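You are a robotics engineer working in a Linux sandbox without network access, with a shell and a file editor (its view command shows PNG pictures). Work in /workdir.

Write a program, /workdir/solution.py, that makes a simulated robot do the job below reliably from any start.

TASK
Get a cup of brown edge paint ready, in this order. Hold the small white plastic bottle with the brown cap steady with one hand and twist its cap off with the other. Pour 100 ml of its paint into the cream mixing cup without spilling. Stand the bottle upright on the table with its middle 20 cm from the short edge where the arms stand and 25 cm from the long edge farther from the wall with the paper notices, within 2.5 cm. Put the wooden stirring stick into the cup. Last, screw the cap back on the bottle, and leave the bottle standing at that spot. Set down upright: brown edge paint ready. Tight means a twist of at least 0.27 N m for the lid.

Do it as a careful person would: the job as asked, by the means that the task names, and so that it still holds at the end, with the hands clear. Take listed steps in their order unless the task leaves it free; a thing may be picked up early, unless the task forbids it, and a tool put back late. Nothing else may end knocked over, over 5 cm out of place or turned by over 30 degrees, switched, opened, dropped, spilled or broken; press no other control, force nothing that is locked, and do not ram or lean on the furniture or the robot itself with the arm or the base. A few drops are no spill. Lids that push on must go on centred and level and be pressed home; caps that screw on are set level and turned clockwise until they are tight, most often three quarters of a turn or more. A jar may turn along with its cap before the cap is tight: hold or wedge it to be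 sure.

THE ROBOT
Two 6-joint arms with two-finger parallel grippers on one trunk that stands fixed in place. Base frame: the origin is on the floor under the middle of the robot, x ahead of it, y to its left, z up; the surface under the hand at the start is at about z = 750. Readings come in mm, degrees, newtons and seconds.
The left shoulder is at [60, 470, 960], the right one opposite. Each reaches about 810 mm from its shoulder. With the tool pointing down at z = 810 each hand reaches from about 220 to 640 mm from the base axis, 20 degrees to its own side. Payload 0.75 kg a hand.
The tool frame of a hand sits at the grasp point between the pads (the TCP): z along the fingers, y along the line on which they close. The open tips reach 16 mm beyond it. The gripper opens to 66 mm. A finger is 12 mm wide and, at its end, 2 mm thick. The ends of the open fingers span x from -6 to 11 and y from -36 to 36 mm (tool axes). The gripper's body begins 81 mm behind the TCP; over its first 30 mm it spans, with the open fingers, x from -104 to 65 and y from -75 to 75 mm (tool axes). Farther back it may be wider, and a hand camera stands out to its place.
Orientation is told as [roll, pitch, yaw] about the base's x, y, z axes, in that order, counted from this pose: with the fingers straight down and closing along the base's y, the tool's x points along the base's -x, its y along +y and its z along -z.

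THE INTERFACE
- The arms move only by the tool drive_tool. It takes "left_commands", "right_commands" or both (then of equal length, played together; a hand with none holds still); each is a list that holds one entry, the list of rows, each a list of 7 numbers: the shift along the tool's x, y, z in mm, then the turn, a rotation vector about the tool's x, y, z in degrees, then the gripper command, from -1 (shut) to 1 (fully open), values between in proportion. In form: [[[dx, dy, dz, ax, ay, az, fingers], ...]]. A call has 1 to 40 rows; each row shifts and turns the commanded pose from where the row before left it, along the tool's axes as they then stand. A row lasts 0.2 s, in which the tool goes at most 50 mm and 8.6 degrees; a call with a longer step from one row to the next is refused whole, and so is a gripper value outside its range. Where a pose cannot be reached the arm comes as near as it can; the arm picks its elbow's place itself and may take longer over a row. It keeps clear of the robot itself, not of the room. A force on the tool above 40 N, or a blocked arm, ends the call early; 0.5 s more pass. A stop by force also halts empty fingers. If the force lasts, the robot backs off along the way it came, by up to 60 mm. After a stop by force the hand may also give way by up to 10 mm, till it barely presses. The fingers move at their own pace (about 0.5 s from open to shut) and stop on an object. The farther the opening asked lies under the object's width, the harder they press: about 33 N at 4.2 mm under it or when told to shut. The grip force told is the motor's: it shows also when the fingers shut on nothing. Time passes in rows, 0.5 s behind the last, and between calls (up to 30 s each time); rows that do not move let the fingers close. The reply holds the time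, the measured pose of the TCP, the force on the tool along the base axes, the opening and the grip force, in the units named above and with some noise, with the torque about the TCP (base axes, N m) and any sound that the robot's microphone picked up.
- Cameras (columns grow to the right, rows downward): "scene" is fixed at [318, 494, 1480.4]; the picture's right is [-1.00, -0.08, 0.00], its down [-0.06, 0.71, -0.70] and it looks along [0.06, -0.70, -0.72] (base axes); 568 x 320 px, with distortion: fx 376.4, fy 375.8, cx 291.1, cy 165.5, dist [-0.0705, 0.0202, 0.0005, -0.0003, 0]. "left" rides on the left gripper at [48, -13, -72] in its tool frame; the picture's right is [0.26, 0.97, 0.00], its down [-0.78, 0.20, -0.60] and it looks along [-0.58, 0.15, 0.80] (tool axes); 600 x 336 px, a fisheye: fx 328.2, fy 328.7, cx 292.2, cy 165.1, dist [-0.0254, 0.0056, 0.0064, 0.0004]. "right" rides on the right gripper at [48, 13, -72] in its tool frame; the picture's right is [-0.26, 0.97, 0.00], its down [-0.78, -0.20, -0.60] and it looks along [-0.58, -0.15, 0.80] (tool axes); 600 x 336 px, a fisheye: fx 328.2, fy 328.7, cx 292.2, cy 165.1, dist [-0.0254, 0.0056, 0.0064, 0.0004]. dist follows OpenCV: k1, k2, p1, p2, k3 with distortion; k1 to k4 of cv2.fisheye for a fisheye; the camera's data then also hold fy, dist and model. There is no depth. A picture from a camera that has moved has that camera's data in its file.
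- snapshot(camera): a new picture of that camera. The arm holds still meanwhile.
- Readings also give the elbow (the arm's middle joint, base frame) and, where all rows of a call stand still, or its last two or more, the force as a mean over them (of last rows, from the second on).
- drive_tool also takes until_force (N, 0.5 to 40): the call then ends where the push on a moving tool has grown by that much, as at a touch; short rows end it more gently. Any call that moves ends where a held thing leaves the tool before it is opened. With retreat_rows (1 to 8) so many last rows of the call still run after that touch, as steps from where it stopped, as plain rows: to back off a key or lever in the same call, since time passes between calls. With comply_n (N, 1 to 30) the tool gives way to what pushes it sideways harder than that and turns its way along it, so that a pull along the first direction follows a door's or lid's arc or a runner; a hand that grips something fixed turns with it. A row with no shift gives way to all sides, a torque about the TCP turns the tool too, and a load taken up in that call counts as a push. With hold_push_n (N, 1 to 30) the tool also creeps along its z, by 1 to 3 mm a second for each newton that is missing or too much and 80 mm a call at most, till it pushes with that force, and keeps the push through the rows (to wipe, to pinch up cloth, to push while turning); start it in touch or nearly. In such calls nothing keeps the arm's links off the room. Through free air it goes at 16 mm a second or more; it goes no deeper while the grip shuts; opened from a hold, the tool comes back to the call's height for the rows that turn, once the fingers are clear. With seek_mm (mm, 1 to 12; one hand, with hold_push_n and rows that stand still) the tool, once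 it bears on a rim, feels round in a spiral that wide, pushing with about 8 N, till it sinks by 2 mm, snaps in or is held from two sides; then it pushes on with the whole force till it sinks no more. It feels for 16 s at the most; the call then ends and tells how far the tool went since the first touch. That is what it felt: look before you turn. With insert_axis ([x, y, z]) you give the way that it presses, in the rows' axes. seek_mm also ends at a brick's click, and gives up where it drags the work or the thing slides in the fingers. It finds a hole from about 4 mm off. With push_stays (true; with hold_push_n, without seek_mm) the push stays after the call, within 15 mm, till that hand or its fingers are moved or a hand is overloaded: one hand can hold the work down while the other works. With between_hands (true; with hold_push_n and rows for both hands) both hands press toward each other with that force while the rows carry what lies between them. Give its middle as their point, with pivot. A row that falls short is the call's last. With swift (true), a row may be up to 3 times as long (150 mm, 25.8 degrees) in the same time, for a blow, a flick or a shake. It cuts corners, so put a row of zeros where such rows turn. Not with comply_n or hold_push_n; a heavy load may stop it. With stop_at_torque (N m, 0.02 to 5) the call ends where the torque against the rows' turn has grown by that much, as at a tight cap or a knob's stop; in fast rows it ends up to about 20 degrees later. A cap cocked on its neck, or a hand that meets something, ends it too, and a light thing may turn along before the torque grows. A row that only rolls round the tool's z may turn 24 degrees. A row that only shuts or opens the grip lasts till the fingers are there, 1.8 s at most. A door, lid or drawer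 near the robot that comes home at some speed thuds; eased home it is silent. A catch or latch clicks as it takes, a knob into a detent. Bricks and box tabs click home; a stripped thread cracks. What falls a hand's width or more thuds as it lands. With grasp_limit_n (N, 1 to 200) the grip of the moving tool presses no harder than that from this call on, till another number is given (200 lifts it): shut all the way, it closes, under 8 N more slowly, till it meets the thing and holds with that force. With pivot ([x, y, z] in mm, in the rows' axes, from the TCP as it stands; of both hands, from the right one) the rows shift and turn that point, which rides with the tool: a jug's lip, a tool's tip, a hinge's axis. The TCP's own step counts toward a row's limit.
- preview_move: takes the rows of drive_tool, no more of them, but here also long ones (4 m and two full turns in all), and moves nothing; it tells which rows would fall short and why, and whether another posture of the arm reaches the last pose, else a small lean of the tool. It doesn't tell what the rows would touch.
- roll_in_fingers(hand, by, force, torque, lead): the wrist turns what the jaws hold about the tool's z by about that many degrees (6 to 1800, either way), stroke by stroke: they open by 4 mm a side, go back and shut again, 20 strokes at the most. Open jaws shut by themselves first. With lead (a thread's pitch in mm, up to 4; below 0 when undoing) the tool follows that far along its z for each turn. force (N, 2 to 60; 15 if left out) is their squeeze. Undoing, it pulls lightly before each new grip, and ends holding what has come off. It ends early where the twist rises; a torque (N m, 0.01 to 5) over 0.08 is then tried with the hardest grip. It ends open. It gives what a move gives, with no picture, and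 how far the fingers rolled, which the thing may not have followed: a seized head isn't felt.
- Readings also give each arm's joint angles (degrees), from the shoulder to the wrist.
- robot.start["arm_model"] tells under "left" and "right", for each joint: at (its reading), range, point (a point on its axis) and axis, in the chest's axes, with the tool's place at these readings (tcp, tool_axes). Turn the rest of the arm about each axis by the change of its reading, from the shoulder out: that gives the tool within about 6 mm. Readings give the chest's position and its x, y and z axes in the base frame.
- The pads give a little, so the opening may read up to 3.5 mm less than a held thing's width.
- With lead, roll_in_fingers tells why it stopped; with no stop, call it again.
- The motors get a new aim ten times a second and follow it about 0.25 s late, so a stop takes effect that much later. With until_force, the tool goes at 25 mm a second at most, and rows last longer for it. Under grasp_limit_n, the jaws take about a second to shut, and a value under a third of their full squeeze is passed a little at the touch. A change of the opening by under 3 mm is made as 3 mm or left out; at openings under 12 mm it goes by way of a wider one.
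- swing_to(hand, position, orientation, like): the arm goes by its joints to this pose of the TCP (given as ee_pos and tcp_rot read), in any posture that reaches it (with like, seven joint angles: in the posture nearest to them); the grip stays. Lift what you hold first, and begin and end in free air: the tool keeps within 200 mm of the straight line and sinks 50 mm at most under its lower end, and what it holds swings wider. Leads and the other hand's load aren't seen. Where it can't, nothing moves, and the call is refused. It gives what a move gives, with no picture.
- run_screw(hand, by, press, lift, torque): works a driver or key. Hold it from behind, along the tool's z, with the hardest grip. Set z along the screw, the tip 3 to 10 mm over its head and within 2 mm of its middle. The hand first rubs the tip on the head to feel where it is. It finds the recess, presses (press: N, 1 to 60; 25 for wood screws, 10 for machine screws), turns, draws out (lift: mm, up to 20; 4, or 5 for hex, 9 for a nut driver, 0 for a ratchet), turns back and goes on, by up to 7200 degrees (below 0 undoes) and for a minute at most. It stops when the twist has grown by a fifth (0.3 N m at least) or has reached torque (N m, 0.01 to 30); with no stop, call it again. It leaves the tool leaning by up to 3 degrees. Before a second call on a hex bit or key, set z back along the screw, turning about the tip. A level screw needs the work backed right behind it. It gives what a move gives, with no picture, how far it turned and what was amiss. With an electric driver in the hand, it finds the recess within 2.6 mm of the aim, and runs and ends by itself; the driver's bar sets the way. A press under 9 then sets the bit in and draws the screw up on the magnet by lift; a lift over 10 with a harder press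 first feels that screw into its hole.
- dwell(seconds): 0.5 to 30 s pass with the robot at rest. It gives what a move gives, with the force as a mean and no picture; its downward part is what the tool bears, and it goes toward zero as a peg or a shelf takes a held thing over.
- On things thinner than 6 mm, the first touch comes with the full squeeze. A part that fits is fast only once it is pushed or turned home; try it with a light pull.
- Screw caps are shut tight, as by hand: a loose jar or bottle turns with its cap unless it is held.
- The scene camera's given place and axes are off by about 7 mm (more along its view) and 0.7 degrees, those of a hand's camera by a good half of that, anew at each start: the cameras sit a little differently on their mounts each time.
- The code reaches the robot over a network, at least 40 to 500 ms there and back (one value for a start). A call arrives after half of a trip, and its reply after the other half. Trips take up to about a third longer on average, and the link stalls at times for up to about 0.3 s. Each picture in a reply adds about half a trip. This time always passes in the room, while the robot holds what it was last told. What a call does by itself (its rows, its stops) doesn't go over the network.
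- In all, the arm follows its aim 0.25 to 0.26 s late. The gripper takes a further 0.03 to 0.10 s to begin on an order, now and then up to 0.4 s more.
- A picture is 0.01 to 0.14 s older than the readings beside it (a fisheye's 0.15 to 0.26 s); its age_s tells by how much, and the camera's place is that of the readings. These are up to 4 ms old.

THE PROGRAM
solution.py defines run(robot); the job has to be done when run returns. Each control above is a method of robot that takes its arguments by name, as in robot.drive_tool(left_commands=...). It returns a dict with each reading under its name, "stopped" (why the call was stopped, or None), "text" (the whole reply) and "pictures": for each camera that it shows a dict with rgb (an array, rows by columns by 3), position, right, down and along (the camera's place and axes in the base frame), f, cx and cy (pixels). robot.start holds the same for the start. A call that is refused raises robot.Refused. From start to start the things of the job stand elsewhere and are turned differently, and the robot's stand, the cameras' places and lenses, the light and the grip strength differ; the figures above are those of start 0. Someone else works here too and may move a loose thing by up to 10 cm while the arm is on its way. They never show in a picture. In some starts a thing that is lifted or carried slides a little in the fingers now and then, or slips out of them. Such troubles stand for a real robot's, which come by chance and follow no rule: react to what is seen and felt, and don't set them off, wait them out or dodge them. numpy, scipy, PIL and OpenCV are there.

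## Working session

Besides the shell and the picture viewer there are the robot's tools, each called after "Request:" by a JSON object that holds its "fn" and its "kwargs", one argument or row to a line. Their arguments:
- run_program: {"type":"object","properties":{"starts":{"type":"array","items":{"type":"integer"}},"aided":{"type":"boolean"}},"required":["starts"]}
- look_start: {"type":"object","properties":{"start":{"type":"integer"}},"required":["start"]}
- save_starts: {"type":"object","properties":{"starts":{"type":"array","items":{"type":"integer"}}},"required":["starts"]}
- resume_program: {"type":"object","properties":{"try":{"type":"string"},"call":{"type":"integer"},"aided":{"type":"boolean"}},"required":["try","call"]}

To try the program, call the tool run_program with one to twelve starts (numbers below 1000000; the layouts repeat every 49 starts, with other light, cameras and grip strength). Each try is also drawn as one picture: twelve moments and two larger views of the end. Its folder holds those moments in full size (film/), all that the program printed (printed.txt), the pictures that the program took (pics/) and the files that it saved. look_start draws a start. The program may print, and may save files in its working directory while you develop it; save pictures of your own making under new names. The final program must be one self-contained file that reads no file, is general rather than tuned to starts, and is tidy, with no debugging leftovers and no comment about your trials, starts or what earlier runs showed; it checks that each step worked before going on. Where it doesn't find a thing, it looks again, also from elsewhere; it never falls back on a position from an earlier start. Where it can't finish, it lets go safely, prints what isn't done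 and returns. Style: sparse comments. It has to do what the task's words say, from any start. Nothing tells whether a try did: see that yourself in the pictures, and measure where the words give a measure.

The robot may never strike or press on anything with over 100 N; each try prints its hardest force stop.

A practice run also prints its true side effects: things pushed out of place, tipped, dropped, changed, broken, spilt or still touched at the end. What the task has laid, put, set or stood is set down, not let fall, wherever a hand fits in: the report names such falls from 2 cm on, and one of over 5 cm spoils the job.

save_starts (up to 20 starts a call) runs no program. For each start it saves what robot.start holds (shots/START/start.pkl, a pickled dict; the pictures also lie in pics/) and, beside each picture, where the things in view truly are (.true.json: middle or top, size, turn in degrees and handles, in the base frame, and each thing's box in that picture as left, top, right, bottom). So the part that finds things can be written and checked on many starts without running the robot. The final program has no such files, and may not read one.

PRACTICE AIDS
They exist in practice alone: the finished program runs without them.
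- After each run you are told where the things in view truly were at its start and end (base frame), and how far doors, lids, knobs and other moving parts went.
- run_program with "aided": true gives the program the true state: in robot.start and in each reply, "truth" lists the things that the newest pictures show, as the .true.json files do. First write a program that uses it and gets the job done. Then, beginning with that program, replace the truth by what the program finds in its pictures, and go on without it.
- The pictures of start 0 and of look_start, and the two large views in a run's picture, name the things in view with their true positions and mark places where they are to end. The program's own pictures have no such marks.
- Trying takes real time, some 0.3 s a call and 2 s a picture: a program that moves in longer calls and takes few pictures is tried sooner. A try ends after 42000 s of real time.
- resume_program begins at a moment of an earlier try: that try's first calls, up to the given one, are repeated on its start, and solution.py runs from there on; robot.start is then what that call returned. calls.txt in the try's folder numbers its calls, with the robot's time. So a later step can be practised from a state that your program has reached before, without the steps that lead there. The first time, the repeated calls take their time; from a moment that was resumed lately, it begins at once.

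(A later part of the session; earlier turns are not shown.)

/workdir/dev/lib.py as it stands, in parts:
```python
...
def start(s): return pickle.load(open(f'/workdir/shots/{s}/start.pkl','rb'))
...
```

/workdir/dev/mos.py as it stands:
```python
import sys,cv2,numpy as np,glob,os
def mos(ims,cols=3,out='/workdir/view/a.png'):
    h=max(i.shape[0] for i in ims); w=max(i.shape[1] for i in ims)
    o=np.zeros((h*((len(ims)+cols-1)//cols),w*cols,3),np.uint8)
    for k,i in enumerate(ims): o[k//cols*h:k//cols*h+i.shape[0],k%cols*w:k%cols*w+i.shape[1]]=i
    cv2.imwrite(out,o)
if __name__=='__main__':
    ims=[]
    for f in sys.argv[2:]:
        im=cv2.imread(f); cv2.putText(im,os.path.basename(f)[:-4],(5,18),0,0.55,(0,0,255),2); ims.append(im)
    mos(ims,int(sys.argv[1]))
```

```bash
cd /workdir; cat > dev/motion.py <<'E'
import math
import cv2
import numpy as np
from scipy.optimize import least_squares
from scipy.ndimage import map_coordinates

UP = np.array([0.0, 0.0, 1.0])
DOWN = np.diag([-1.0, 1.0, -1.0])


def rot(v):
    return cv2.Rodrigues(np.radians(np.asarray(v, float)))[0]


def rotvec(R):
    w = np.array([R[2, 1] - R[1, 2], R[0, 2] - R[2, 0], R[1, 0] - R[0, 1]]) / 2
    s, c = np.linalg.norm(w), (np.trace(R) - 1) / 2
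    if s < 1e-4 and c < 0:
        return np.degrees(cv2.Rodrigues(R)[0].ravel())
    return w * math.degrees(math.atan2(s, c)) / max(s, 1e-12)


def rx(a):
    c, s = math.cos(math.radians(a)), math.sin(math.radians(a))
    return np.array([[1, 0, 0], [0, c, -s], [0, s, c]])


def ry(a):
    c, s = math.cos(math.radians(a)), math.sin(math.radians(a))
    return np.array([[c, 0, s], [0, 1, 0], [-s, 0, c]])


def rz(a):
    c, s = math.cos(math.radians(a)), math.sin(math.radians(a))
    return np.array([[c, -s, 0], [s, c, 0], [0, 0, 1]])


def unit(v):
    v = np.asarray(v, float)
    return v / np.maximum(np.linalg.norm(v, axis=-1, keepdims=True), 1e-12)


def aim(heading, pitch, roll=0.0):
    """Tool axes with z toward heading, pitched down, and the camera underneath."""
    return rz(heading) @ ry(pitch - 90) @ DOWN @ rz(roll)


def wrap(a):
    return (a + 180.0) % 360.0 - 180.0


class Stuck(Exception):
    pass


class Arm:
    FLANGE = np.array([[0.0, 0, 1], [0, 1, 0], [-1, 0, 0]])
    UPPER, FORE, HAND, CRANK = 305.9, 300.0, 200.0, 11.31
    LOW = np.array([-172.0, -100, 16, -172, -102, -172])
    HIGH = np.array([172.0, 68, 170, 172, 123, 172])
    PLAY = np.array([0.3, 1.7, 0.8, 0.4, 0.45, 0.35])
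    SAG = np.array([0.0, 0.6, -0.1, 0.0, 0.2, 0.0])

    def __init__(self, robot, name):
        self.robot, self.name = robot, name
        self.sign = np.array([-1, 1, 1, -1, 1, -1]) if name == "left" else np.ones(6)
        self.shoulder = np.array([60.0, 470.0 if name == "left" else -470.0, 960.0])
        self.fingers = 1.0
        self.read(robot.start)
        self.resync()

    def fk(self, q):
        turn = rz(q[0])
        elbow = self.shoulder + self.UPPER * (turn @ ry(q[1] + self.CRANK - 90))[:, 0]
        fore = turn @ ry(q[1] + q[2] - 90)
        R = fore @ rx(q[3]) @ ry(q[4]) @ rx(q[5]) @ self.FLANGE
        return elbow + self.FORE * fore[:, 0] + self.HAND * R[:, 2], R

    def ik(self, p, R, near, limits=True):
        d = p - self.HAND * R[:, 2] - self.shoulder
        flat, far = math.hypot(d[0], d[1]), np.linalg.norm(d)
        c = (far**2 - self.UPPER**2 - self.FORE**2) / (2 * self.UPPER * self.FORE)
        if abs(c) > 1 and limits:
            return None
        bend = math.acos(max(-1, min(1, c)))
        rise = math.atan2(d[2], flat) + math.atan2(self.FORE * math.sin(bend), self.UPPER + self.FORE * math.cos(bend))
        arm = [math.degrees(math.atan2(d[1], d[0])), 90 - self.CRANK - math.degrees(rise), math.degrees(bend) + self.CRANK]
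        W = (rz(arm[0]) @ ry(arm[1] + arm[2] - 90)).T @ R @ self.FLANGE.T
        b = math.degrees(math.acos(max(-1, min(1, W[0, 0]))))
        a, c = math.degrees(math.atan2(W[1, 0], -W[2, 0])), math.degrees(math.atan2(W[0, 1], W[0, 2]))
        best = None
        for wrist in ((a, b, c), (a + 180, -b, c + 180)):
            q = np.array([*arm, *wrist])
            q[[3, 5]] = near[[3, 5]] + wrap(q[[3, 5]] - near[[3, 5]])
            if best is None or np.abs(q - near)[3:].sum() < np.abs(best - near)[3:].sum():
                best = q
        if limits and ((best < self.LOW).any() or (best > self.HIGH).any()):
            return None
        return best

    def read(self, reply):
        n = self.name
        self.reply = reply
        roll, pitch, yaw = reply[n + "_tcp_rot"]
        self.p, self.R = np.array(reply[n + "_ee_pos"], float), rz(yaw) @ ry(pitch) @ rx(roll) @ DOWN
        self.joints = np.delete(np.array(reply[n + "_joint angles"], float), 2) * self.sign
        self.q = self.ik(self.p, self.R, self.joints, limits=False)
        self.width = reply[n + "_grip_width"]
        self.force = np.array(reply.get(n + "_mean force", reply[n + "_ft_force"]), float)

    def resync(self):
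        self.cmd, self.goal = self.q.copy(), self.q.copy()
        self.lo, self.hi = -0.3 * self.PLAY, 0.3 * self.PLAY

    def rows(self, path):
        rows, (p, R) = [], self.fk(self.cmd)
        for q in path:
            p1, R1 = self.fk(q)
            rows.append([*map(float, R.T @ (p1 - p)), *map(float, rotvec(R.T @ R1)), float(self.fingers)])
            p, R = p1, R1
        return rows

    def play(self, path, **options):
        """Run a path of joint commands; tells why it was stopped, if it was."""
        for i in range(0, len(path), 40):
            part, before = path[i:i + 40], self.q
            self.read(self.robot.drive_tool(**{self.name + "_commands": [self.rows(part)]}, **options))
            if self.reply["stopped"]:
                self.resync()
                return self.reply["stopped"]
            self.cmd = np.array(part[-1])
            lag, moved = self.q - self.cmd, self.q - before
            self.lo = np.where(moved > 0.15, lag, np.where(moved < -0.15, lag - self.PLAY, np.minimum(self.lo, lag)))
            self.hi = np.where(moved < -0.15, lag, np.where(moved > 0.15, lag + self.PLAY, np.maximum(self.hi, lag)))
        return None

    def pace(self, points, speed, turn):
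        """Resample a chain of joint positions into rows, easing in and out."""
        points = np.array(points)
        fine = np.vstack([np.linspace(a, b, max(2, int(np.abs(b - a).max() / 2) + 2))[:-1]
                          for a, b in zip(points, points[1:])] + [points[-1:]])
        poses = [self.fk(q) for q in fine]
        cost = [max(np.linalg.norm(b[0] - a[0]) / speed, np.linalg.norm(rotvec(a[1].T @ b[1])) / turn,
                    np.abs(qb - qa).max() / 9, 1e-6) for a, b, qa, qb in zip(poses, poses[1:], fine, fine[1:])]
        along = np.r_[0, np.cumsum(cost)]
        n = int(math.ceil(along[-1])) + (2 if along[-1] > 0.6 else 0)
        steps = np.minimum(np.minimum(np.arange(1, n + 1), np.arange(n, 0, -1)) / 2.5, 1)
        at = np.cumsum(steps) / steps.sum() * along[-1]
        return np.array([np.interp(at, along, fine[:, j]) for j in range(6)]).T

    def line(self, q, p, R):
        p0, R0 = self.fk(q)
        turn = rotvec(R0.T @ R)
        n = int(max(np.linalg.norm(p - p0) / 8, np.linalg.norm(turn) / 3)) + 1
        path = [q]
        for t in np.arange(1, n + 1) / n:
            q = self.ik(p0 + t * (p - p0), R0 @ rot(t * turn), q)
            if q is None:
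                return None
            path.append(q)
        return path

    def follow(self, points, speed=30.0, turn=6.0, **options):
        """Follow joint positions from the present goal on, leading each joint by its friction."""
        path = self.pace([self.goal, *points], speed, turn)
        lag, commands, last = self.goal - self.cmd, [], self.goal
        for q in path:
            lag = np.where(q - last > 0.02, self.lo, np.where(q - last < -0.02, self.hi, lag))
            commands.append(q - lag)
            last = q
        self.goal = path[-1]
        return self.play(commands, **options)

    def go(self, p, R=None, settle=0.0, **options):
        path = self.line(self.goal, np.asarray(p, float), self.fk(self.goal)[1] if R is None else R)
        if path is None:
            raise Stuck(f"the {self.name} hand cannot reach {np.round(p)}")
        stopped = self.follow(path[1:], **options)
        if settle and not stopped:
            self.settle(settle)
        return stopped

    def settle(self, tolerance=1.0, tries=5):
        p, R = self.fk(self.goal)
        for _ in range(tries):
            if np.linalg.norm(self.p - p) < tolerance and np.linalg.norm(rotvec(R.T @ self.R)) < 0.6 * tolerance:
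                break
            miss = self.goal - self.q
            step = np.where(miss > 0, self.goal - self.lo, self.goal - self.hi) - self.cmd
            step = np.where(np.abs(miss) > [0.05, 0.08, 0.1, 0.2, 0.2, 0.2], step, 0)
            self.play([self.cmd + np.clip(step, -2.5, 2.5)])

    def grip(self, opening, rows=1, **options):
        self.fingers = float(np.clip(opening / 33.0 - 1, -1, 1))
        return self.play([self.cmd] * rows, **options)
E
cat > dev/logw.py <<'E'
import pickle
np.set_printoptions(precision=2,suppress=True,linewidth=200)
class Log:
    def __init__(s, robot):
        s.r=robot; s.start=robot.start; s.Refused=robot.Refused; s.log=[('start',{},robot.start)]
    def __getattr__(s,n):
        f=getattr(s.r,n)
        def g(**k):
            o=f(**k); s.log.append((n,k,o)); return o
        return g
    def save(s): pickle.dump(s.log,open('log.pkl','wb'))
def show(A,tag=''):
    p,R=A.fk(A.goal)
    print(tag,A.name[0],'#',len(A.robot.log)-1,'t',A.reply['clock'],'p',A.p,'err',A.p-p,round(np.linalg.norm(rotvec(A.R@R.T)),1),'q',A.q.round(0),'f',A.force.round(0),'w',A.width,A.reply['stopped'] or '')
def tr(o,names=('brown paint bottle','lid','mixing cup')):
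    print('   truth',[{k:v for k,v in t.items() if k not in('size','box','foot_top_z')} for t in o.get('truth',[]) if t['name'] in names])
def run(robot):
    robot=Log(robot)
    try: body(robot)
    finally: robot.save()
E
cat > dev/t1.py <<'E'
import sys; sys.path.insert(0,'/workdir/dev')
from motion import *
import pickle
log=pickle.load(open('/workdir/runs/006_start7/log.pkl','rb'))
class R_: start=log[0][2]
for n in ['left','right']:
    A=Arm(R_,n); E=[];F=[]
    for _,k,o in log:
        A.read(o); E.append(A.q-A.joints); F.append(A.fk(A.joints)[0]-A.p)
    print(np.mean(E,0).round(2),np.std(E,0).round(2),np.mean(F,0).round(2),np.std(F,0).round(2))
E
python3 dev/t1.py
cat dev/motion.py dev/logw.py - > solution.py <<'E'
def body(robot):
    L,R=Arm(robot,'left'),Arm(robot,'right')
    def snap(*cs):
        for c in cs: o=robot.snapshot(camera=c)
        tr(o)
    B=np.array([400,-135,835.]); C=np.array([480,-2,840.])
    R.follow([np.array([10,0,90,0,90,0.])]); show(R)
    G=aim(-55,12); pre=B-90*G[:,2]
    q1=L.ik(pre+[0,0,130],G,np.array([0,0,0,0,-30,0.])); print(q1)
    qa=q1.copy(); qa[3]=0; qa[5]=0; qa[4]=-25; qb=L.goal.copy(); qb[3]=0
    L.follow([qb,qa,q1]); show(L)
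    L.go(pre,G,settle=1); show(L); snap('left')
    L.go(B-45*G[:,2],G,settle=1); show(L); snap('left')
    L.go(B+3*G[:,2],G,settle=1,speed=10); show(L); snap('left')
    L.grip(0); show(L); snap('left','scene')
    R.go([400,-135,1020],aim(45,90),settle=1); show(R); snap('right')
    R.go([400,-135,930],settle=1); show(R); snap('right','left')
    R.go([400,-135,903],settle=1,speed=8); show(R); snap('right','left','scene')
    o=robot.roll_in_fingers(hand='right',by=-540,force=33,lead=-3); print(o['text']); R.read(o); R.resync(); show(R); snap('right','left')
E
```

```text
[-0.02 -0.14  0.17  0.04 -0.08 -0.04] [0.03 0.03 0.06 0.09 0.07 0.08] [ 0.31 -0.38 -0.51] [0.27 0.23 0.37]
[ 0.01 -0.11  0.07  0.   -0.01  0.07] [0.03 0.04 0.06 0.03 0.05 0.04] [ 0.31  0.07 -0.47] [0.19 0.21 0.26]
```

Request:
{"fn": "run_program", "kwargs": {
  "starts": [0],
  "aided": true
}}

```text
start 0: the program ran to its end; ended at 65 s after 36 calls; force stops 0; side effects: brown bottle is still touched; picture: runs/007_start0/film.png
truly, at the start (base frame, mm): brown paint bottle middle [400.0, -135.0, 824.0], turned -90.0 degrees; mixing cup middle [480.0, -2.0, 795.0], turned -35.0 degrees; steel table top [830.0, -220.0, 750.0], turned -90.0 degrees; stirring stick middle [256.0, 54.0, 752.0], turned 70.0 degrees; lid middle [400.0, -135.0, 893.0], turned -90.0 degrees; leather tab middle [382.0, -270.0, 754.0], turned 33.0 degrees; leather tab middle [419.0, -258.0, 758.0], turned 1.0 degrees; leather tab middle [370.0, -275.0, 752.0], turned 75.0 degrees; leather tab middle [339.0, -272.0, 751.0], turned -40.0 degrees; leather tab middle [347.0, -286.0, 753.0], turned -79.0 degrees; leather tab middle [409.0, -277.0, 757.0], turned 5.0 degrees; leather tab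 middle [378.0, -317.0, 761.0], turned 74.0 degrees; leather tab middle [399.0, -224.0, 751.0], turned -45.0 degrees; leather tab middle [416.0, -268.0, 756.0], turned -33.0 degrees; leather tab middle [408.0, -299.0, 758.0], turned -36.0 degrees; leather tab middle [365.0, -298.0, 751.0], turned -96.0 degrees
truly, at the end (base frame, mm): brown paint bottle middle [403.0, -137.0, 825.0], turned -80.0 degrees; mixing cup middle [480.0, -2.0, 795.0], turned -35.0 degrees; steel table top [830.0, -220.0, 750.0], turned -90.0 degrees; stirring stick middle [256.0, 54.0, 752.0], turned 70.0 degrees; lid middle [403.0, -140.0, 896.0], turned 46.0 degrees; leather tab middle [399.0, -224.0, 751.0], turned -45.0 degrees; leather tab middle [419.0, -258.0, 758.0], turned 1.0 degrees; leather tab middle [426.0, -253.0, 753.0], turned 3.0 degrees; leather tab middle [416.0, -268.0, 756.0], turned -33.0 degrees; leather tab middle [435.0, -264.0, 751.0], turned -13.0 degrees; leather tab middle [462.0, -256.0, 752.0], turned 7.0 degrees; leather tab middle [382.0, -270.0, 754.0], turned 33.0 degrees; leather tab middle [461.0, -260.0, 756.0], turned 33.0 degrees; leather tab middle [408.0, -271.0, 752.0], turned 15.0 degrees; leather tab middle [445.0, -270.0, 758.0], turned -39.0 degrees; leather tab middle [416.0, -274.0, 754.0], turned 3.0 degrees
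truly, parts that move: pink paint box flap turns from 0 (shut) to 115 (open) degrees: -0 at the start, -0 to -0 on the way, -0 at the end
}, {'name': 'lid', 'centre': [409.0, -132.0, 894.0], 'yaw': -80.0, 'tilt': 2}]
 r # 20 t 24.7 p [ 400.7 -135.4 1020.2] err [ 0.7 -0.4  0.2] 0.1 q [45. 24. 64. -0. 92. -0.] f [-1.  1. -9.] w 66.1 
   truth [{'name': 'brown paint bottle', 'centre': [407.0, -134.0, 825.0], 'yaw': -80.0, 'tilt': 2}, {'name': 'mixing cup', 'centre': [480.0, -2.0, 795.0], 'yaw': -35.0, 'tilt': 0}, {'name': 'lid', 'centre': [409.0, -132.0, 894.0], 'yaw': -80.0, 'tilt': 2}]
 r # 27 t 30.6 p [ 400.3 -134.7  931.4] err [0.3 0.3 1.4] 0.2 q [45. 26. 77. -0. 76. -0.] f [-2. -3. -7.] w 66.1 
   truth [{'name': 'brown paint bottle', 'centre': [408.0, -134.0, 825.0], 'yaw': -80.0, 'tilt': 2}, {'name': 'mixing cup', 'centre': [480.0, -2.0, 795.0], 'yaw': -35.0, 'tilt': 0}, {'name': 'lid', 'centre': [409.0, -133.0, 894.0], 'yaw': -80.0, 'tilt': 2}]
 r # 30 t 32.7 p [ 400.  -134.8  902.8] err [ 0.   0.2 -0.2] 0.5 q [45. 28. 81. -1. 72.  0.] f [2. 1. 6.] w 66.1 
   truth [{'name': 'brown paint bottle', 'centre': [408.0, -134.0, 825.0], 'yaw': -80.0, 'tilt': 2}, {'name': 'mixing cup', 'centre': [480.0, -2.0, 795.0], 'yaw': -35.0, 'tilt': 0}, {'name': 'lid', 'centre': [409.0, -133.0, 894.0], 'yaw': -80.0, 'tilt': 2}]
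clock: 64.8
left_ee_pos: [397.9, -142.7, 833.4]
left_tcp_rot: [5.3, -77.6, -61.1]
left_ft_force: [-0.2, 1.3, -0.6]
left_torque: [-0.2, -0.15, 0.03]
left_grip_width: 51.1
left_gripper_force: 31.4
left_joint angles: [63.2, 56.3, 0.0, 75.7, 14.5, -30.3, -12.2]
left_elbow: [188.1, 218.0, 1077.0]
right_ee_pos: [407.5, -132.4, 907.4]
right_tcp_rot: [1.3, -0.5, 170.2]
right_ft_force: [1.7, 2.3, -0.4]
right_torque: [-0.02, -0.04, -0.04]
right_grip_width: 66.1
right_gripper_force: 0.0
right_joint angles: [44.3, 29.8, 0.0, 76.3, -0.4, 75.2, -125.9]
right_elbow: [203.9, -330.1, 1191.2]
chest position: [0.1, -0.1, 960.0]
chest axes: [[1.0, 0.0, 0.0], [0.0, 1.0, 0.0], [0.0, 0.0, 1.0]]
stopped: the force on the tool changed by as much as was asked; the commanded pose is now the measured one
fingers rolled: -126.0
strokes: 3
 r # 34 t 64.8 p [ 407.5 -132.4  907.4] err [-0. -0.  0.] 0.0 q [  44.   30.   76.   -0.   75. -126.] f [ 2.  2. -0.] w 66.1 the force on the tool changed by as much as was asked; the commanded pose is now the measured one
   truth [{'name': 'brown paint bottle', 'centre': [403.0, -137.0, 825.0], 'yaw': -80.0, 'tilt': 3}, {'name': 'mixing cup', 'centre': [480.0, -2.0, 795.0], 'yaw': -35.0, 'tilt': 0}, {'name': 'lid', 'centre': [403.0, -140.0, 896.0], 'yaw': 46.0, 'tilt': 3}]
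```

```bash
cd /workdir; grep -v truth runs/007_start0/printed.txt | head -12; grep truth runs/007_start0/printed.txt | head -5; python3 dev/mos.py 3 $(ls runs/007_start0/pics/*.png | tail -12)
```

```text
 r # 1 t 2.4 p [ 414.9 -407.7 1054.5] err [ 0.38 -0.21 -5.46] 0.9 q [10.  1. 90.  0. 90. -0.] f [16.  4.  5.] w 66.1 
[-64.56  23.88 104.13 -20.68 -27.37  16.53]
 l # 2 t 7.4 p [348.3 -62.9 986. ] err [-1.21 -0.01  2.29] 0.4 q [-65.  23. 104. -20. -27.  16.] f [ 2. -2.  6.] w 66.1 
 l # 7 t 12.7 p [349.6 -62.5 852.9] err [ 0.09  0.39 -0.81] 0.2 q [-65.  42. 104. -13. -44.   8.] f [-7. 13.  7.] w 66.1 
 l # 10 t 15.1 p [375.2 -98.8 844.2] err [ 0.45  0.14 -0.16] 0.5 q [-64.  48.  92. -15. -39.  10.] f [-6. 16.  8.] w 66.1 
 l # 12 t 17.3 p [ 401.4 -138.1  834.5] err [-0.28 -0.7   0.12] 0.5 q [-63.  56.  77. -15. -31.  11.] f [-11.  18.   8.] w 66.1 
 l # 14 t 18.9 p [ 402.6 -138.4  833.3] err [ 0.92 -1.   -1.08] 0.5 q [-63.  56.  76. -15. -31.  11.] f [-9. 15.  7.] w 51.5 
 r # 20 t 24.7 p [ 400.7 -135.4 1020.2] err [ 0.7 -0.4  0.2] 0.1 q [45. 24. 64. -0. 92. -0.] f [-1.  1. -9.] w 66.1 
 r # 27 t 30.6 p [ 400.3 -134.7  931.4] err [0.3 0.3 1.4] 0.2 q [45. 26. 77. -0. 76. -0.] f [-2. -3. -7.] w 66.1 
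 r # 30 t 32.7 p [ 400.  -134.8  902.8] err [ 0.   0.2 -0.2] 0.5 q [45. 28. 81. -1. 72.  0.] f [2. 1. 6.] w 66.1 
clock: 64.8
left_ee_pos: [397.9, -142.7, 833.4]
   truth [{'name': 'brown paint bottle', 'centre': [400.0, -135.0, 824.0], 'yaw': -90.0, 'tilt': 0}, {'name': 'mixing cup', 'centre': [480.0, -2.0, 795.0], 'yaw': -35.0, 'tilt': 0}, {'name': 'lid', 'centre': [400.0, -135.0, 893.0], 'yaw': -90.0, 'tilt': 0}]
   truth [{'name': 'brown paint bottle', 'centre': [400.0, -135.0, 824.0], 'yaw': -90.0, 'tilt': 0}, {'name': 'mixing cup', 'centre': [480.0, -2.0, 795.0], 'yaw': -35.0, 'tilt': 0}, {'name': 'lid', 'centre': [400.0, -135.0, 893.0], 'yaw': -90.0, 'tilt': 0}]
   truth [{'name': 'brown paint bottle', 'centre': [402.0, -138.0, 824.0], 'yaw': -81.0, 'tilt': 0}, {'name': 'mixing cup', 'centre': [480.0, -2.0, 795.0], 'yaw': -35.0, 'tilt': 0}, {'name': 'lid', 'centre': [402.0, -138.0, 893.0], 'yaw': -81.0, 'tilt': 0}]
   truth [{'name': 'brown paint bottle', 'centre': [407.0, -133.0, 825.0], 'yaw': -80.0, 'tilt': 2}, {'name': 'mixing cup', 'centre': [480.0, -2.0, 795.0], 'yaw': -35.0, 'tilt': 0}, {'name': 'lid', 'centre': [409.0, -132.0, 894.0], 'yaw': -80.0, 'tilt': 2}]
   truth [{'name': 'brown paint bottle', 'centre': [407.0, -134.0, 825.0], 'yaw': -80.0, 'tilt': 2}, {'name': 'mixing cup', 'centre': [480.0, -2.0, 795.0], 'yaw': -35.0, 'tilt': 0}, {'name': 'lid', 'centre': [409.0, -132.0, 894.0], 'yaw': -80.0, 'tilt': 2}]
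```

View /workdir/view/a.png

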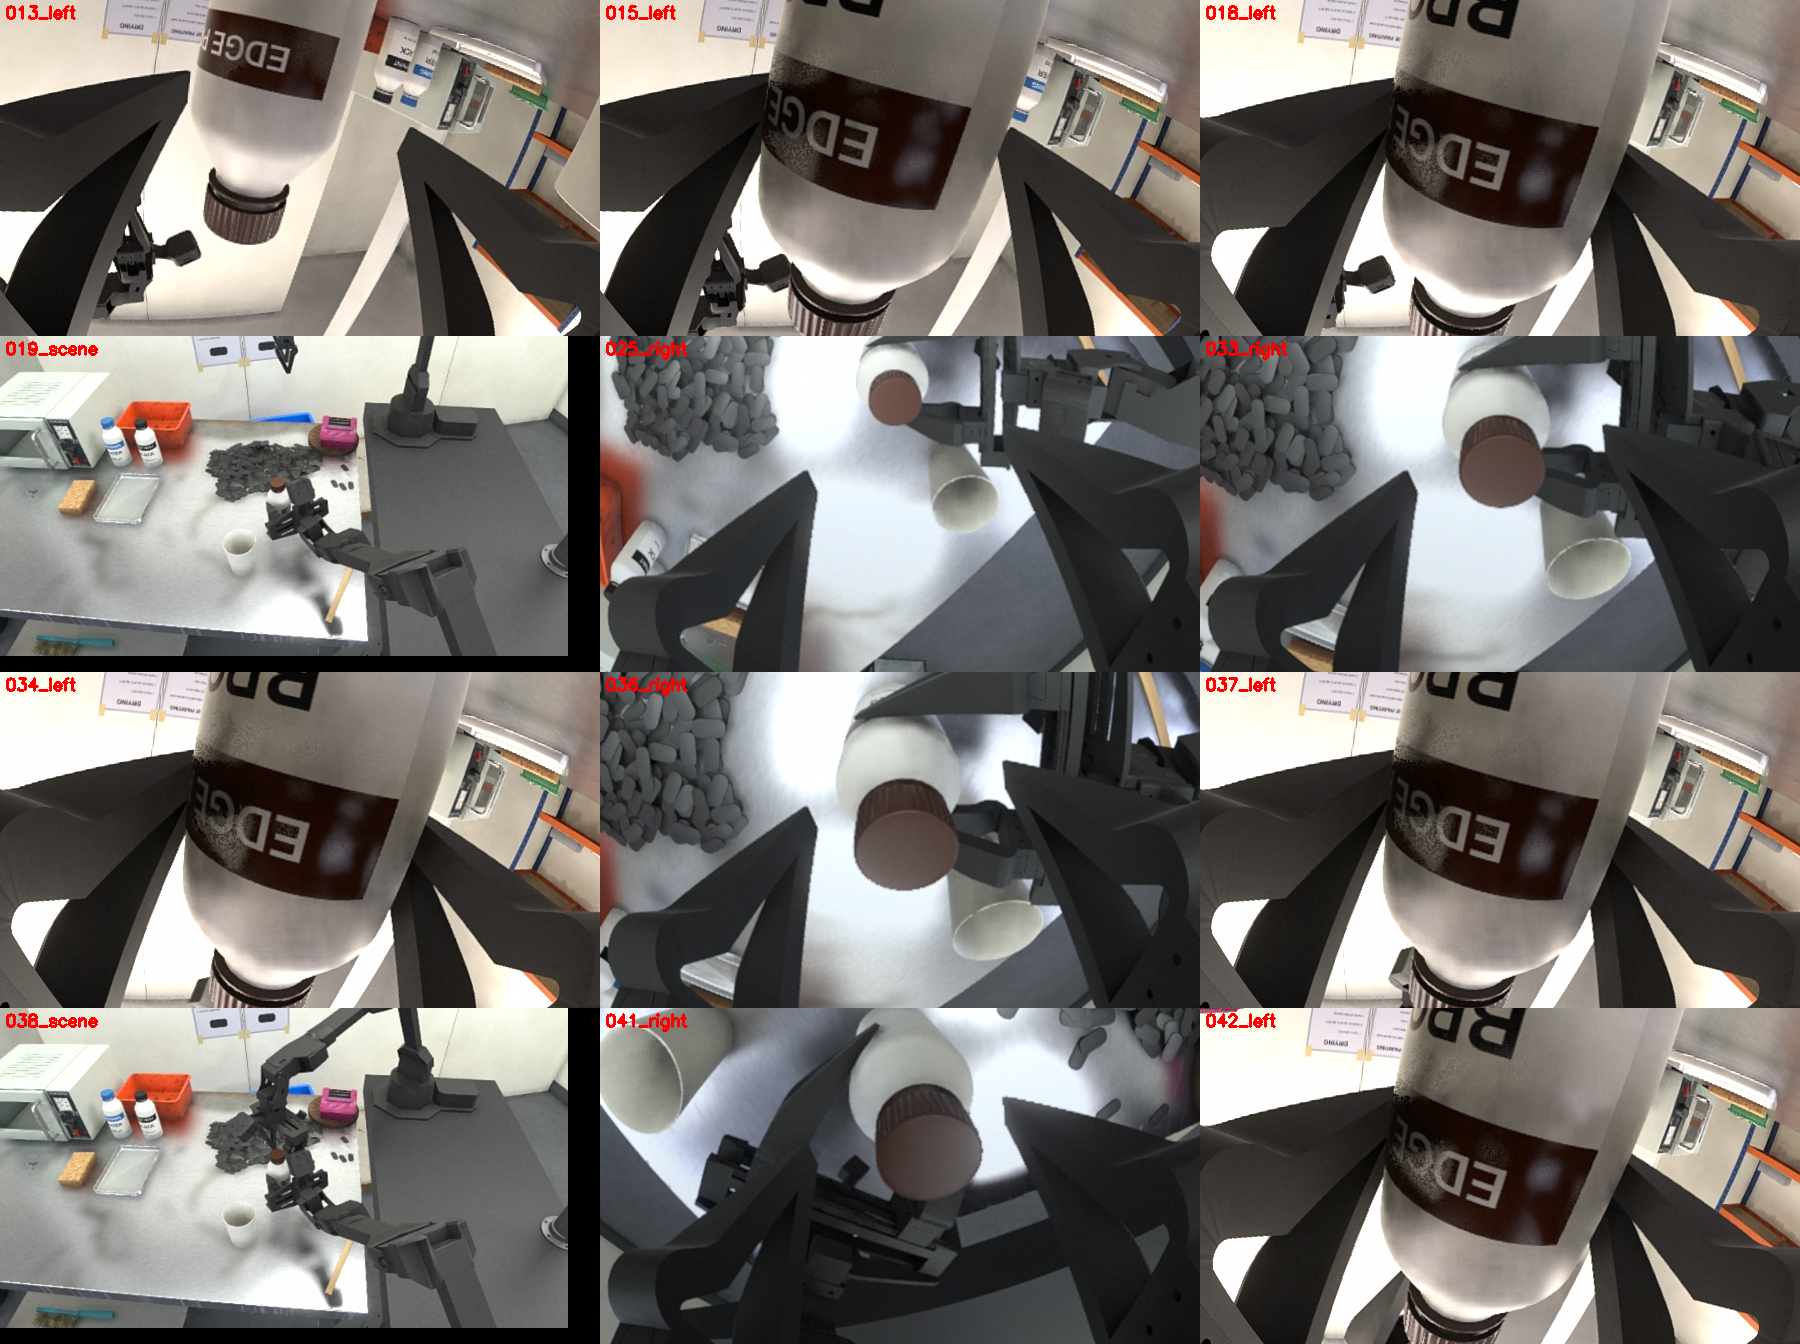

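View /workdir/runs/007_start0/film.png

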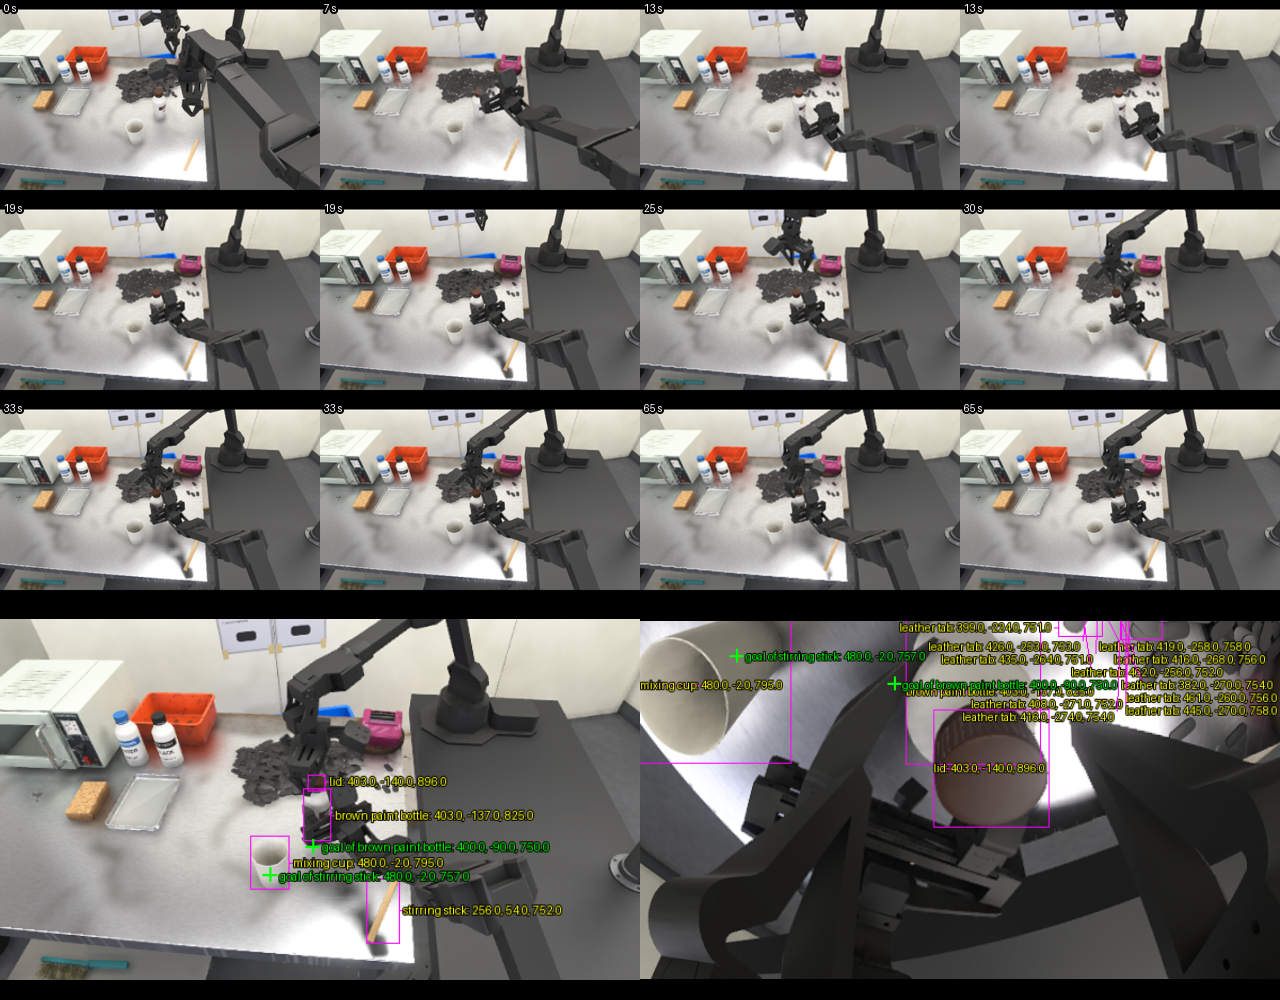

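```bash
cd /workdir; python3 - <<'E'
import cv2,numpy as np
def crop(f,x,y,w,h,k): return cv2.resize(cv2.imread(f)[y:y+h,x:x+w],None,fx=k,fy=k,interpolation=cv2.INTER_CUBIC)
a=crop('runs/007_start0/pics/013_left.png',170,60,200,200,3)
b=crop('runs/007_start0/pics/036_right.png',210,30,200,200,3)
c=crop('runs/005_start0/pics/039_right.png',290,100,200,200,3)
cv2.imwrite('view/a.png',np.hstack([a,b,c]))
E
```

```text
(no output)
```

View /workdir/view/a.png

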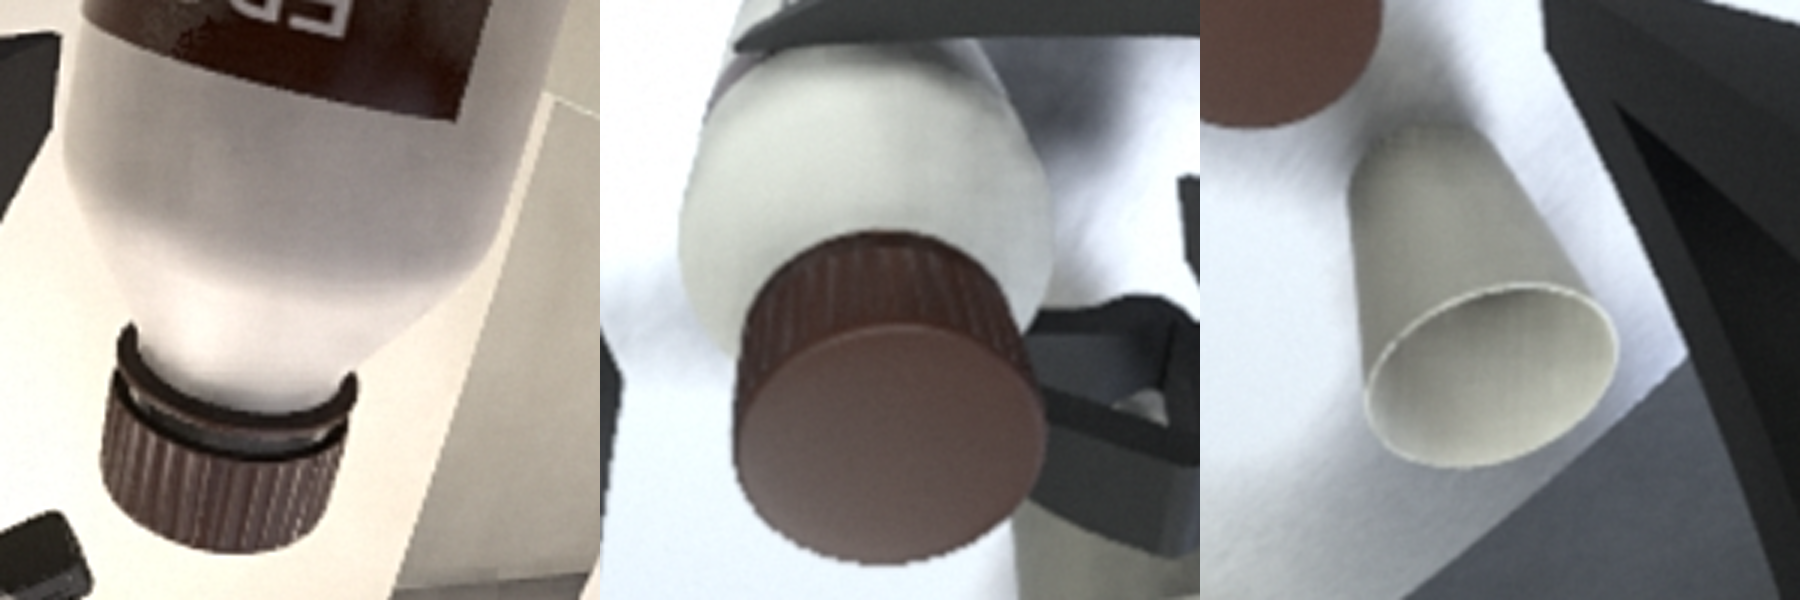

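```bash
cd /workdir; python3 - <<'E'
import cv2,numpy as np
def crop(f,x,y,w,h,k):
    im=cv2.imread(f)[y:y+h,x:x+w]; im=(255*(im/255.)**0.55).astype(np.uint8)
    im=cv2.resize(im,None,fx=k,fy=k,interpolation=cv2.INTER_CUBIC)
    for u in range((x//50+1)*50,x+w,50): cv2.putText(im,str(u),(int((u-x+.5)*k),12),0,.4,(0,0,255)); cv2.line(im,(int((u-x+.5)*k),0),(int((u-x+.5)*k),20),(0,0,255))
    for v in range((y//50+1)*50,y+h,50): cv2.putText(im,str(v),(0,int((v-y+.5)*k)),0,.4,(0,0,255)); cv2.line(im,(0,int((v-y+.5)*k)),(20,int((v-y+.5)*k)),(0,0,255))
    return im
a=crop('runs/005_start0/pics/032_right.png',40,50,520,286,3)
cv2.imwrite('view/a.png',a)
E
```

```text
(no output)
```

View /workdir/view/a.png

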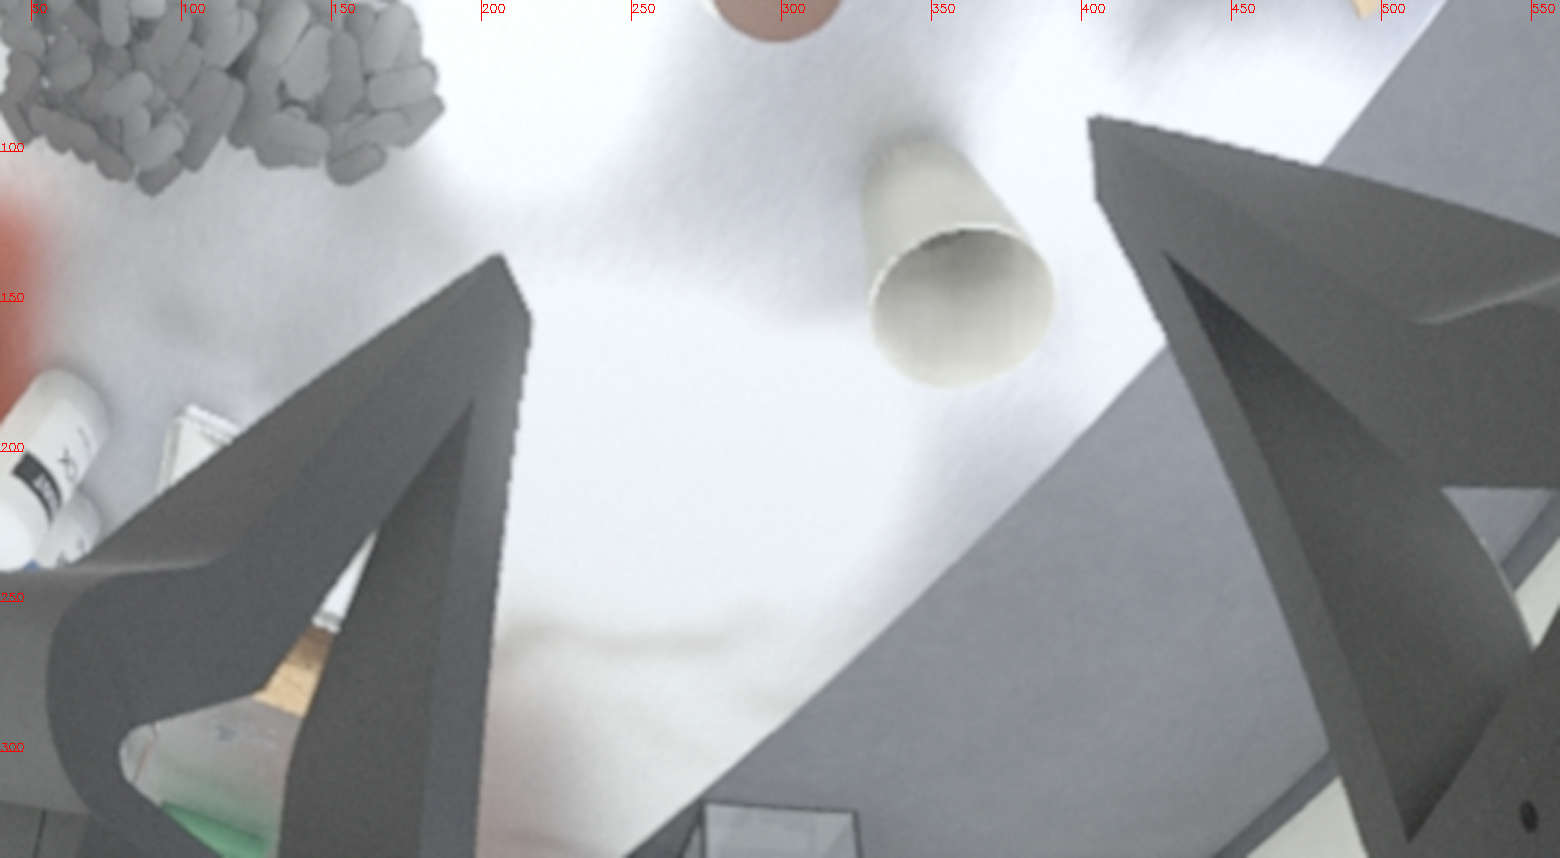

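```bash
cd /workdir; cat > dev/vision.py <<'E'


class View:
    def __init__(self, picture, shift=(0, 0, 0), turn=(0, 0, 0)):
        self.picture = picture
        self.rgb = picture["rgb"].astype(np.float32)
        self.size = np.array(self.rgb.shape[1::-1])
        u, _, vt = np.linalg.svd([picture["right"], picture["down"], picture["along"]])
        self.R = rot(turn) @ u @ vt
        self.eye = np.array(picture["position"], float) + np.asarray(shift, float) @ u @ vt
        self.f, self.c = np.array([picture["f"], picture["fy"]]), np.array([picture["cx"], picture["cy"]])
        self.dist, self.fisheye = np.array(picture["dist"], float), picture["model"] == "fisheye"

    def bend(self, t):
        k, s = self.dist, t * t
        if self.fisheye:
            return t * (1 + s * (k[0] + s * (k[1] + s * (k[2] + s * k[3]))))
        return t * (1 + s * (k[0] + s * (k[1] + s * k[4])))

    def project(self, P):
        q = (np.asarray(P, float) - self.eye) @ self.R.T
        r = np.maximum(np.hypot(q[..., 0], q[..., 1]), 1e-9)
        t = np.minimum(np.arctan2(r, q[..., 2]), 1.5 if self.fisheye else 1.1)
        return q[..., :2] * (self.bend(t if self.fisheye else np.tan(t)) / r)[..., None] * self.f + self.c

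    def rays(self, uv):
        d = (np.asarray(uv, float) - self.c) / self.f
        r = np.maximum(np.linalg.norm(d, axis=-1, keepdims=True), 1e-9)
        t = r
        for _ in range(6):
            t = t + r - self.bend(t)
        t = t if self.fisheye else np.arctan(t)
        return np.concatenate([d / r * np.sin(t), np.cos(t)], -1) @ self.R

    def onto(self, uv, z):
        d = self.rays(uv)
        return self.eye + d * ((z - self.eye[2]) / np.minimum(d[..., 2:], -1e-3))

    def inside(self, uv, margin=2):
        return ((uv > margin) & (uv < self.size - 1 - margin)).all(-1)

    def sample(self, uv, image=None):
        image = self.rgb if image is None else image
        flat = np.asarray(uv, np.float32).reshape(-1, 2)
        grid = np.resize(flat, (len(flat) // 1000 + 1, 1000, 2))
        out = cv2.remap(image, grid, None, cv2.INTER_LINEAR, borderMode=cv2.BORDER_REPLICATE)
        return out.reshape(-1, *image.shape[2:])[:len(flat)].reshape(*np.shape(uv)[:-1], *image.shape[2:])


def slope(profile, k=2):
    """Change across k samples to either side, along axis 1."""
    padded = np.concatenate([profile[:, :1].repeat(k, 1), profile, profile[:, -1:].repeat(k, 1)], 1)
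    return padded[:, 2 * k:] - padded[:, :-2 * k]


def brighter_outside(profile):
    return slope(profile.mean(-1))


def fit(view, shape, x, sigma, reaches, score, floor=6.0, centre=None, hidden=None):
    """Fit shape(x) -> (points, tangents, inner points) to the edges of a picture.

    Gives x and, for each point, whether an edge was found on it and whether it is in sight."""
    x = np.array(x, float)
    centre, sigma = x.copy() if centre is None else np.array(centre, float), np.asarray(sigma, float)
    for reach in reaches:
        P, T, inner = shape(x)
        uv = view.project(P)
        normal = unit(view.project(P + 0.1 * T) - uv)[:, ::-1] * [1, -1]
        normal *= np.where(((uv - view.project(inner)) * normal).sum(1) < 0, -1, 1)[:, None]
        steps = np.arange(-reach - 3, reach + 3.1, 0.5)
        strength = score(view.sample(uv[:, None] + normal[:, None] * steps[:, None]))
        k = 6 + np.argmax((strength * np.exp(-0.5 * (steps / reach) ** 2))[:, 6:-6], 1)
        i = np.arange(len(k))
        for _ in range(2):
            k = k + (strength[i, k + 1] > strength[i, k]) - (strength[i, k - 1] > strength[i, k]).astype(int)
        a, b, c = strength[i, k - 1], strength[i, k], strength[i, k + 1]
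        found = steps[k] + 0.25 * np.clip((c - a) / np.maximum(2 * b - a - c, 1e-6), -1, 1)
        seen = view.inside(uv) & view.inside(uv + normal * found[:, None])
        if hidden is not None:
            seen &= ~hidden(P)
        valid = seen & (b > floor)
        J = np.stack([((view.project(shape(x + 0.02 * e)[0]) - uv) * normal).sum(1) / 0.02 for e in np.eye(len(x))], 1)
        step = np.zeros(len(x))
        for spread in np.geomspace(max(reach / 2, 0.6), max(reach / 6, 0.5), 6):
            w = valid * np.minimum(b / (3 * floor), 1) / (1 + ((found - J @ step) / spread) ** 2) ** 2
            step = np.linalg.solve(J.T * w @ J + np.diag(sigma**-2.0), J.T * w @ found + (centre - x) / sigma**2)
        x += step
    fit.debug = uv + normal * found[:, None], normal, valid, found - J @ step, view.project(shape(x)[0])
    return x, valid & (np.abs(found - J @ step) < 1.0), seen
E
cat > dev/fing.py <<'E'
import sys; sys.path.insert(0,'/workdir/dev')
exec(open('/workdir/dev/motion.py').read()+open('/workdir/dev/vision.py').read())
import pickle
from lib import start
from mos import mos
np.set_printoptions(precision=2,suppress=True,linewidth=200)
def toolview(o,n):
    r=o[n+'_tcp_rot']; R=rz(r[2])@ry(r[1])@rx(r[0])@DOWN; p=np.array(o[n+'_ee_pos']); q=dict(o['pictures'][n])
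    q['position']=R.T@(q['position']-p)
    for k in('right','down','along'): q[k]=R.T@q[k]
    return q
S=[start(s) for s in range(60)]
for n in('left','right'):
    Q=[toolview(o,n) for o in S]; print(n,[np.mean([q[k] for q in Q],0).round(4).tolist() for k in('position','right','down','along')],np.std([q['position'] for q in Q],0))
v=View(toolview(S[0],'right'))
for uv,y in [((206,135),-33),((217,157),-33),((198,335),-33),((403,89),33),((406,116),33),((495,335),33)]:
    d=v.rays(np.array(uv)); print(v.eye+d*(y-v.eye[1])/d[1])
for a,b in [((206,135),(406,88)),((70,234),(560,129))]:
    d1=v.rays(np.array(a)); d2=v.rays(np.array(b)); print(d1,d2)
E
python3 dev/fing.py
```

```text
left [[48.4543, -12.7759, -73.2046], [0.2558, 0.9667, 0.0001], [-0.7759, 0.2054, -0.5965], [-0.5767, 0.1525, 0.8026]] [0.45 0.41 0.2 ]
right [[48.2142, 12.8269, -72.1079], [-0.2562, 0.9666, 0.0002], [-0.7759, -0.2055, -0.5965], [-0.5765, -0.153, 0.8026]] [0.47 0.29 0.61]
[ -2.55 -33.    28.19]
[-13.2  -33.    28.76]
[-25.78 -33.   -37.34]
[ 9.64 33.    4.61]
[ 1.58 33.    4.15]
[ -4.32  33.   -56.36]
[-0.42 -0.38  0.82] [-0.44  0.23  0.87]
[-0.43 -0.76  0.49] [-0.5   0.63  0.6 ]
```

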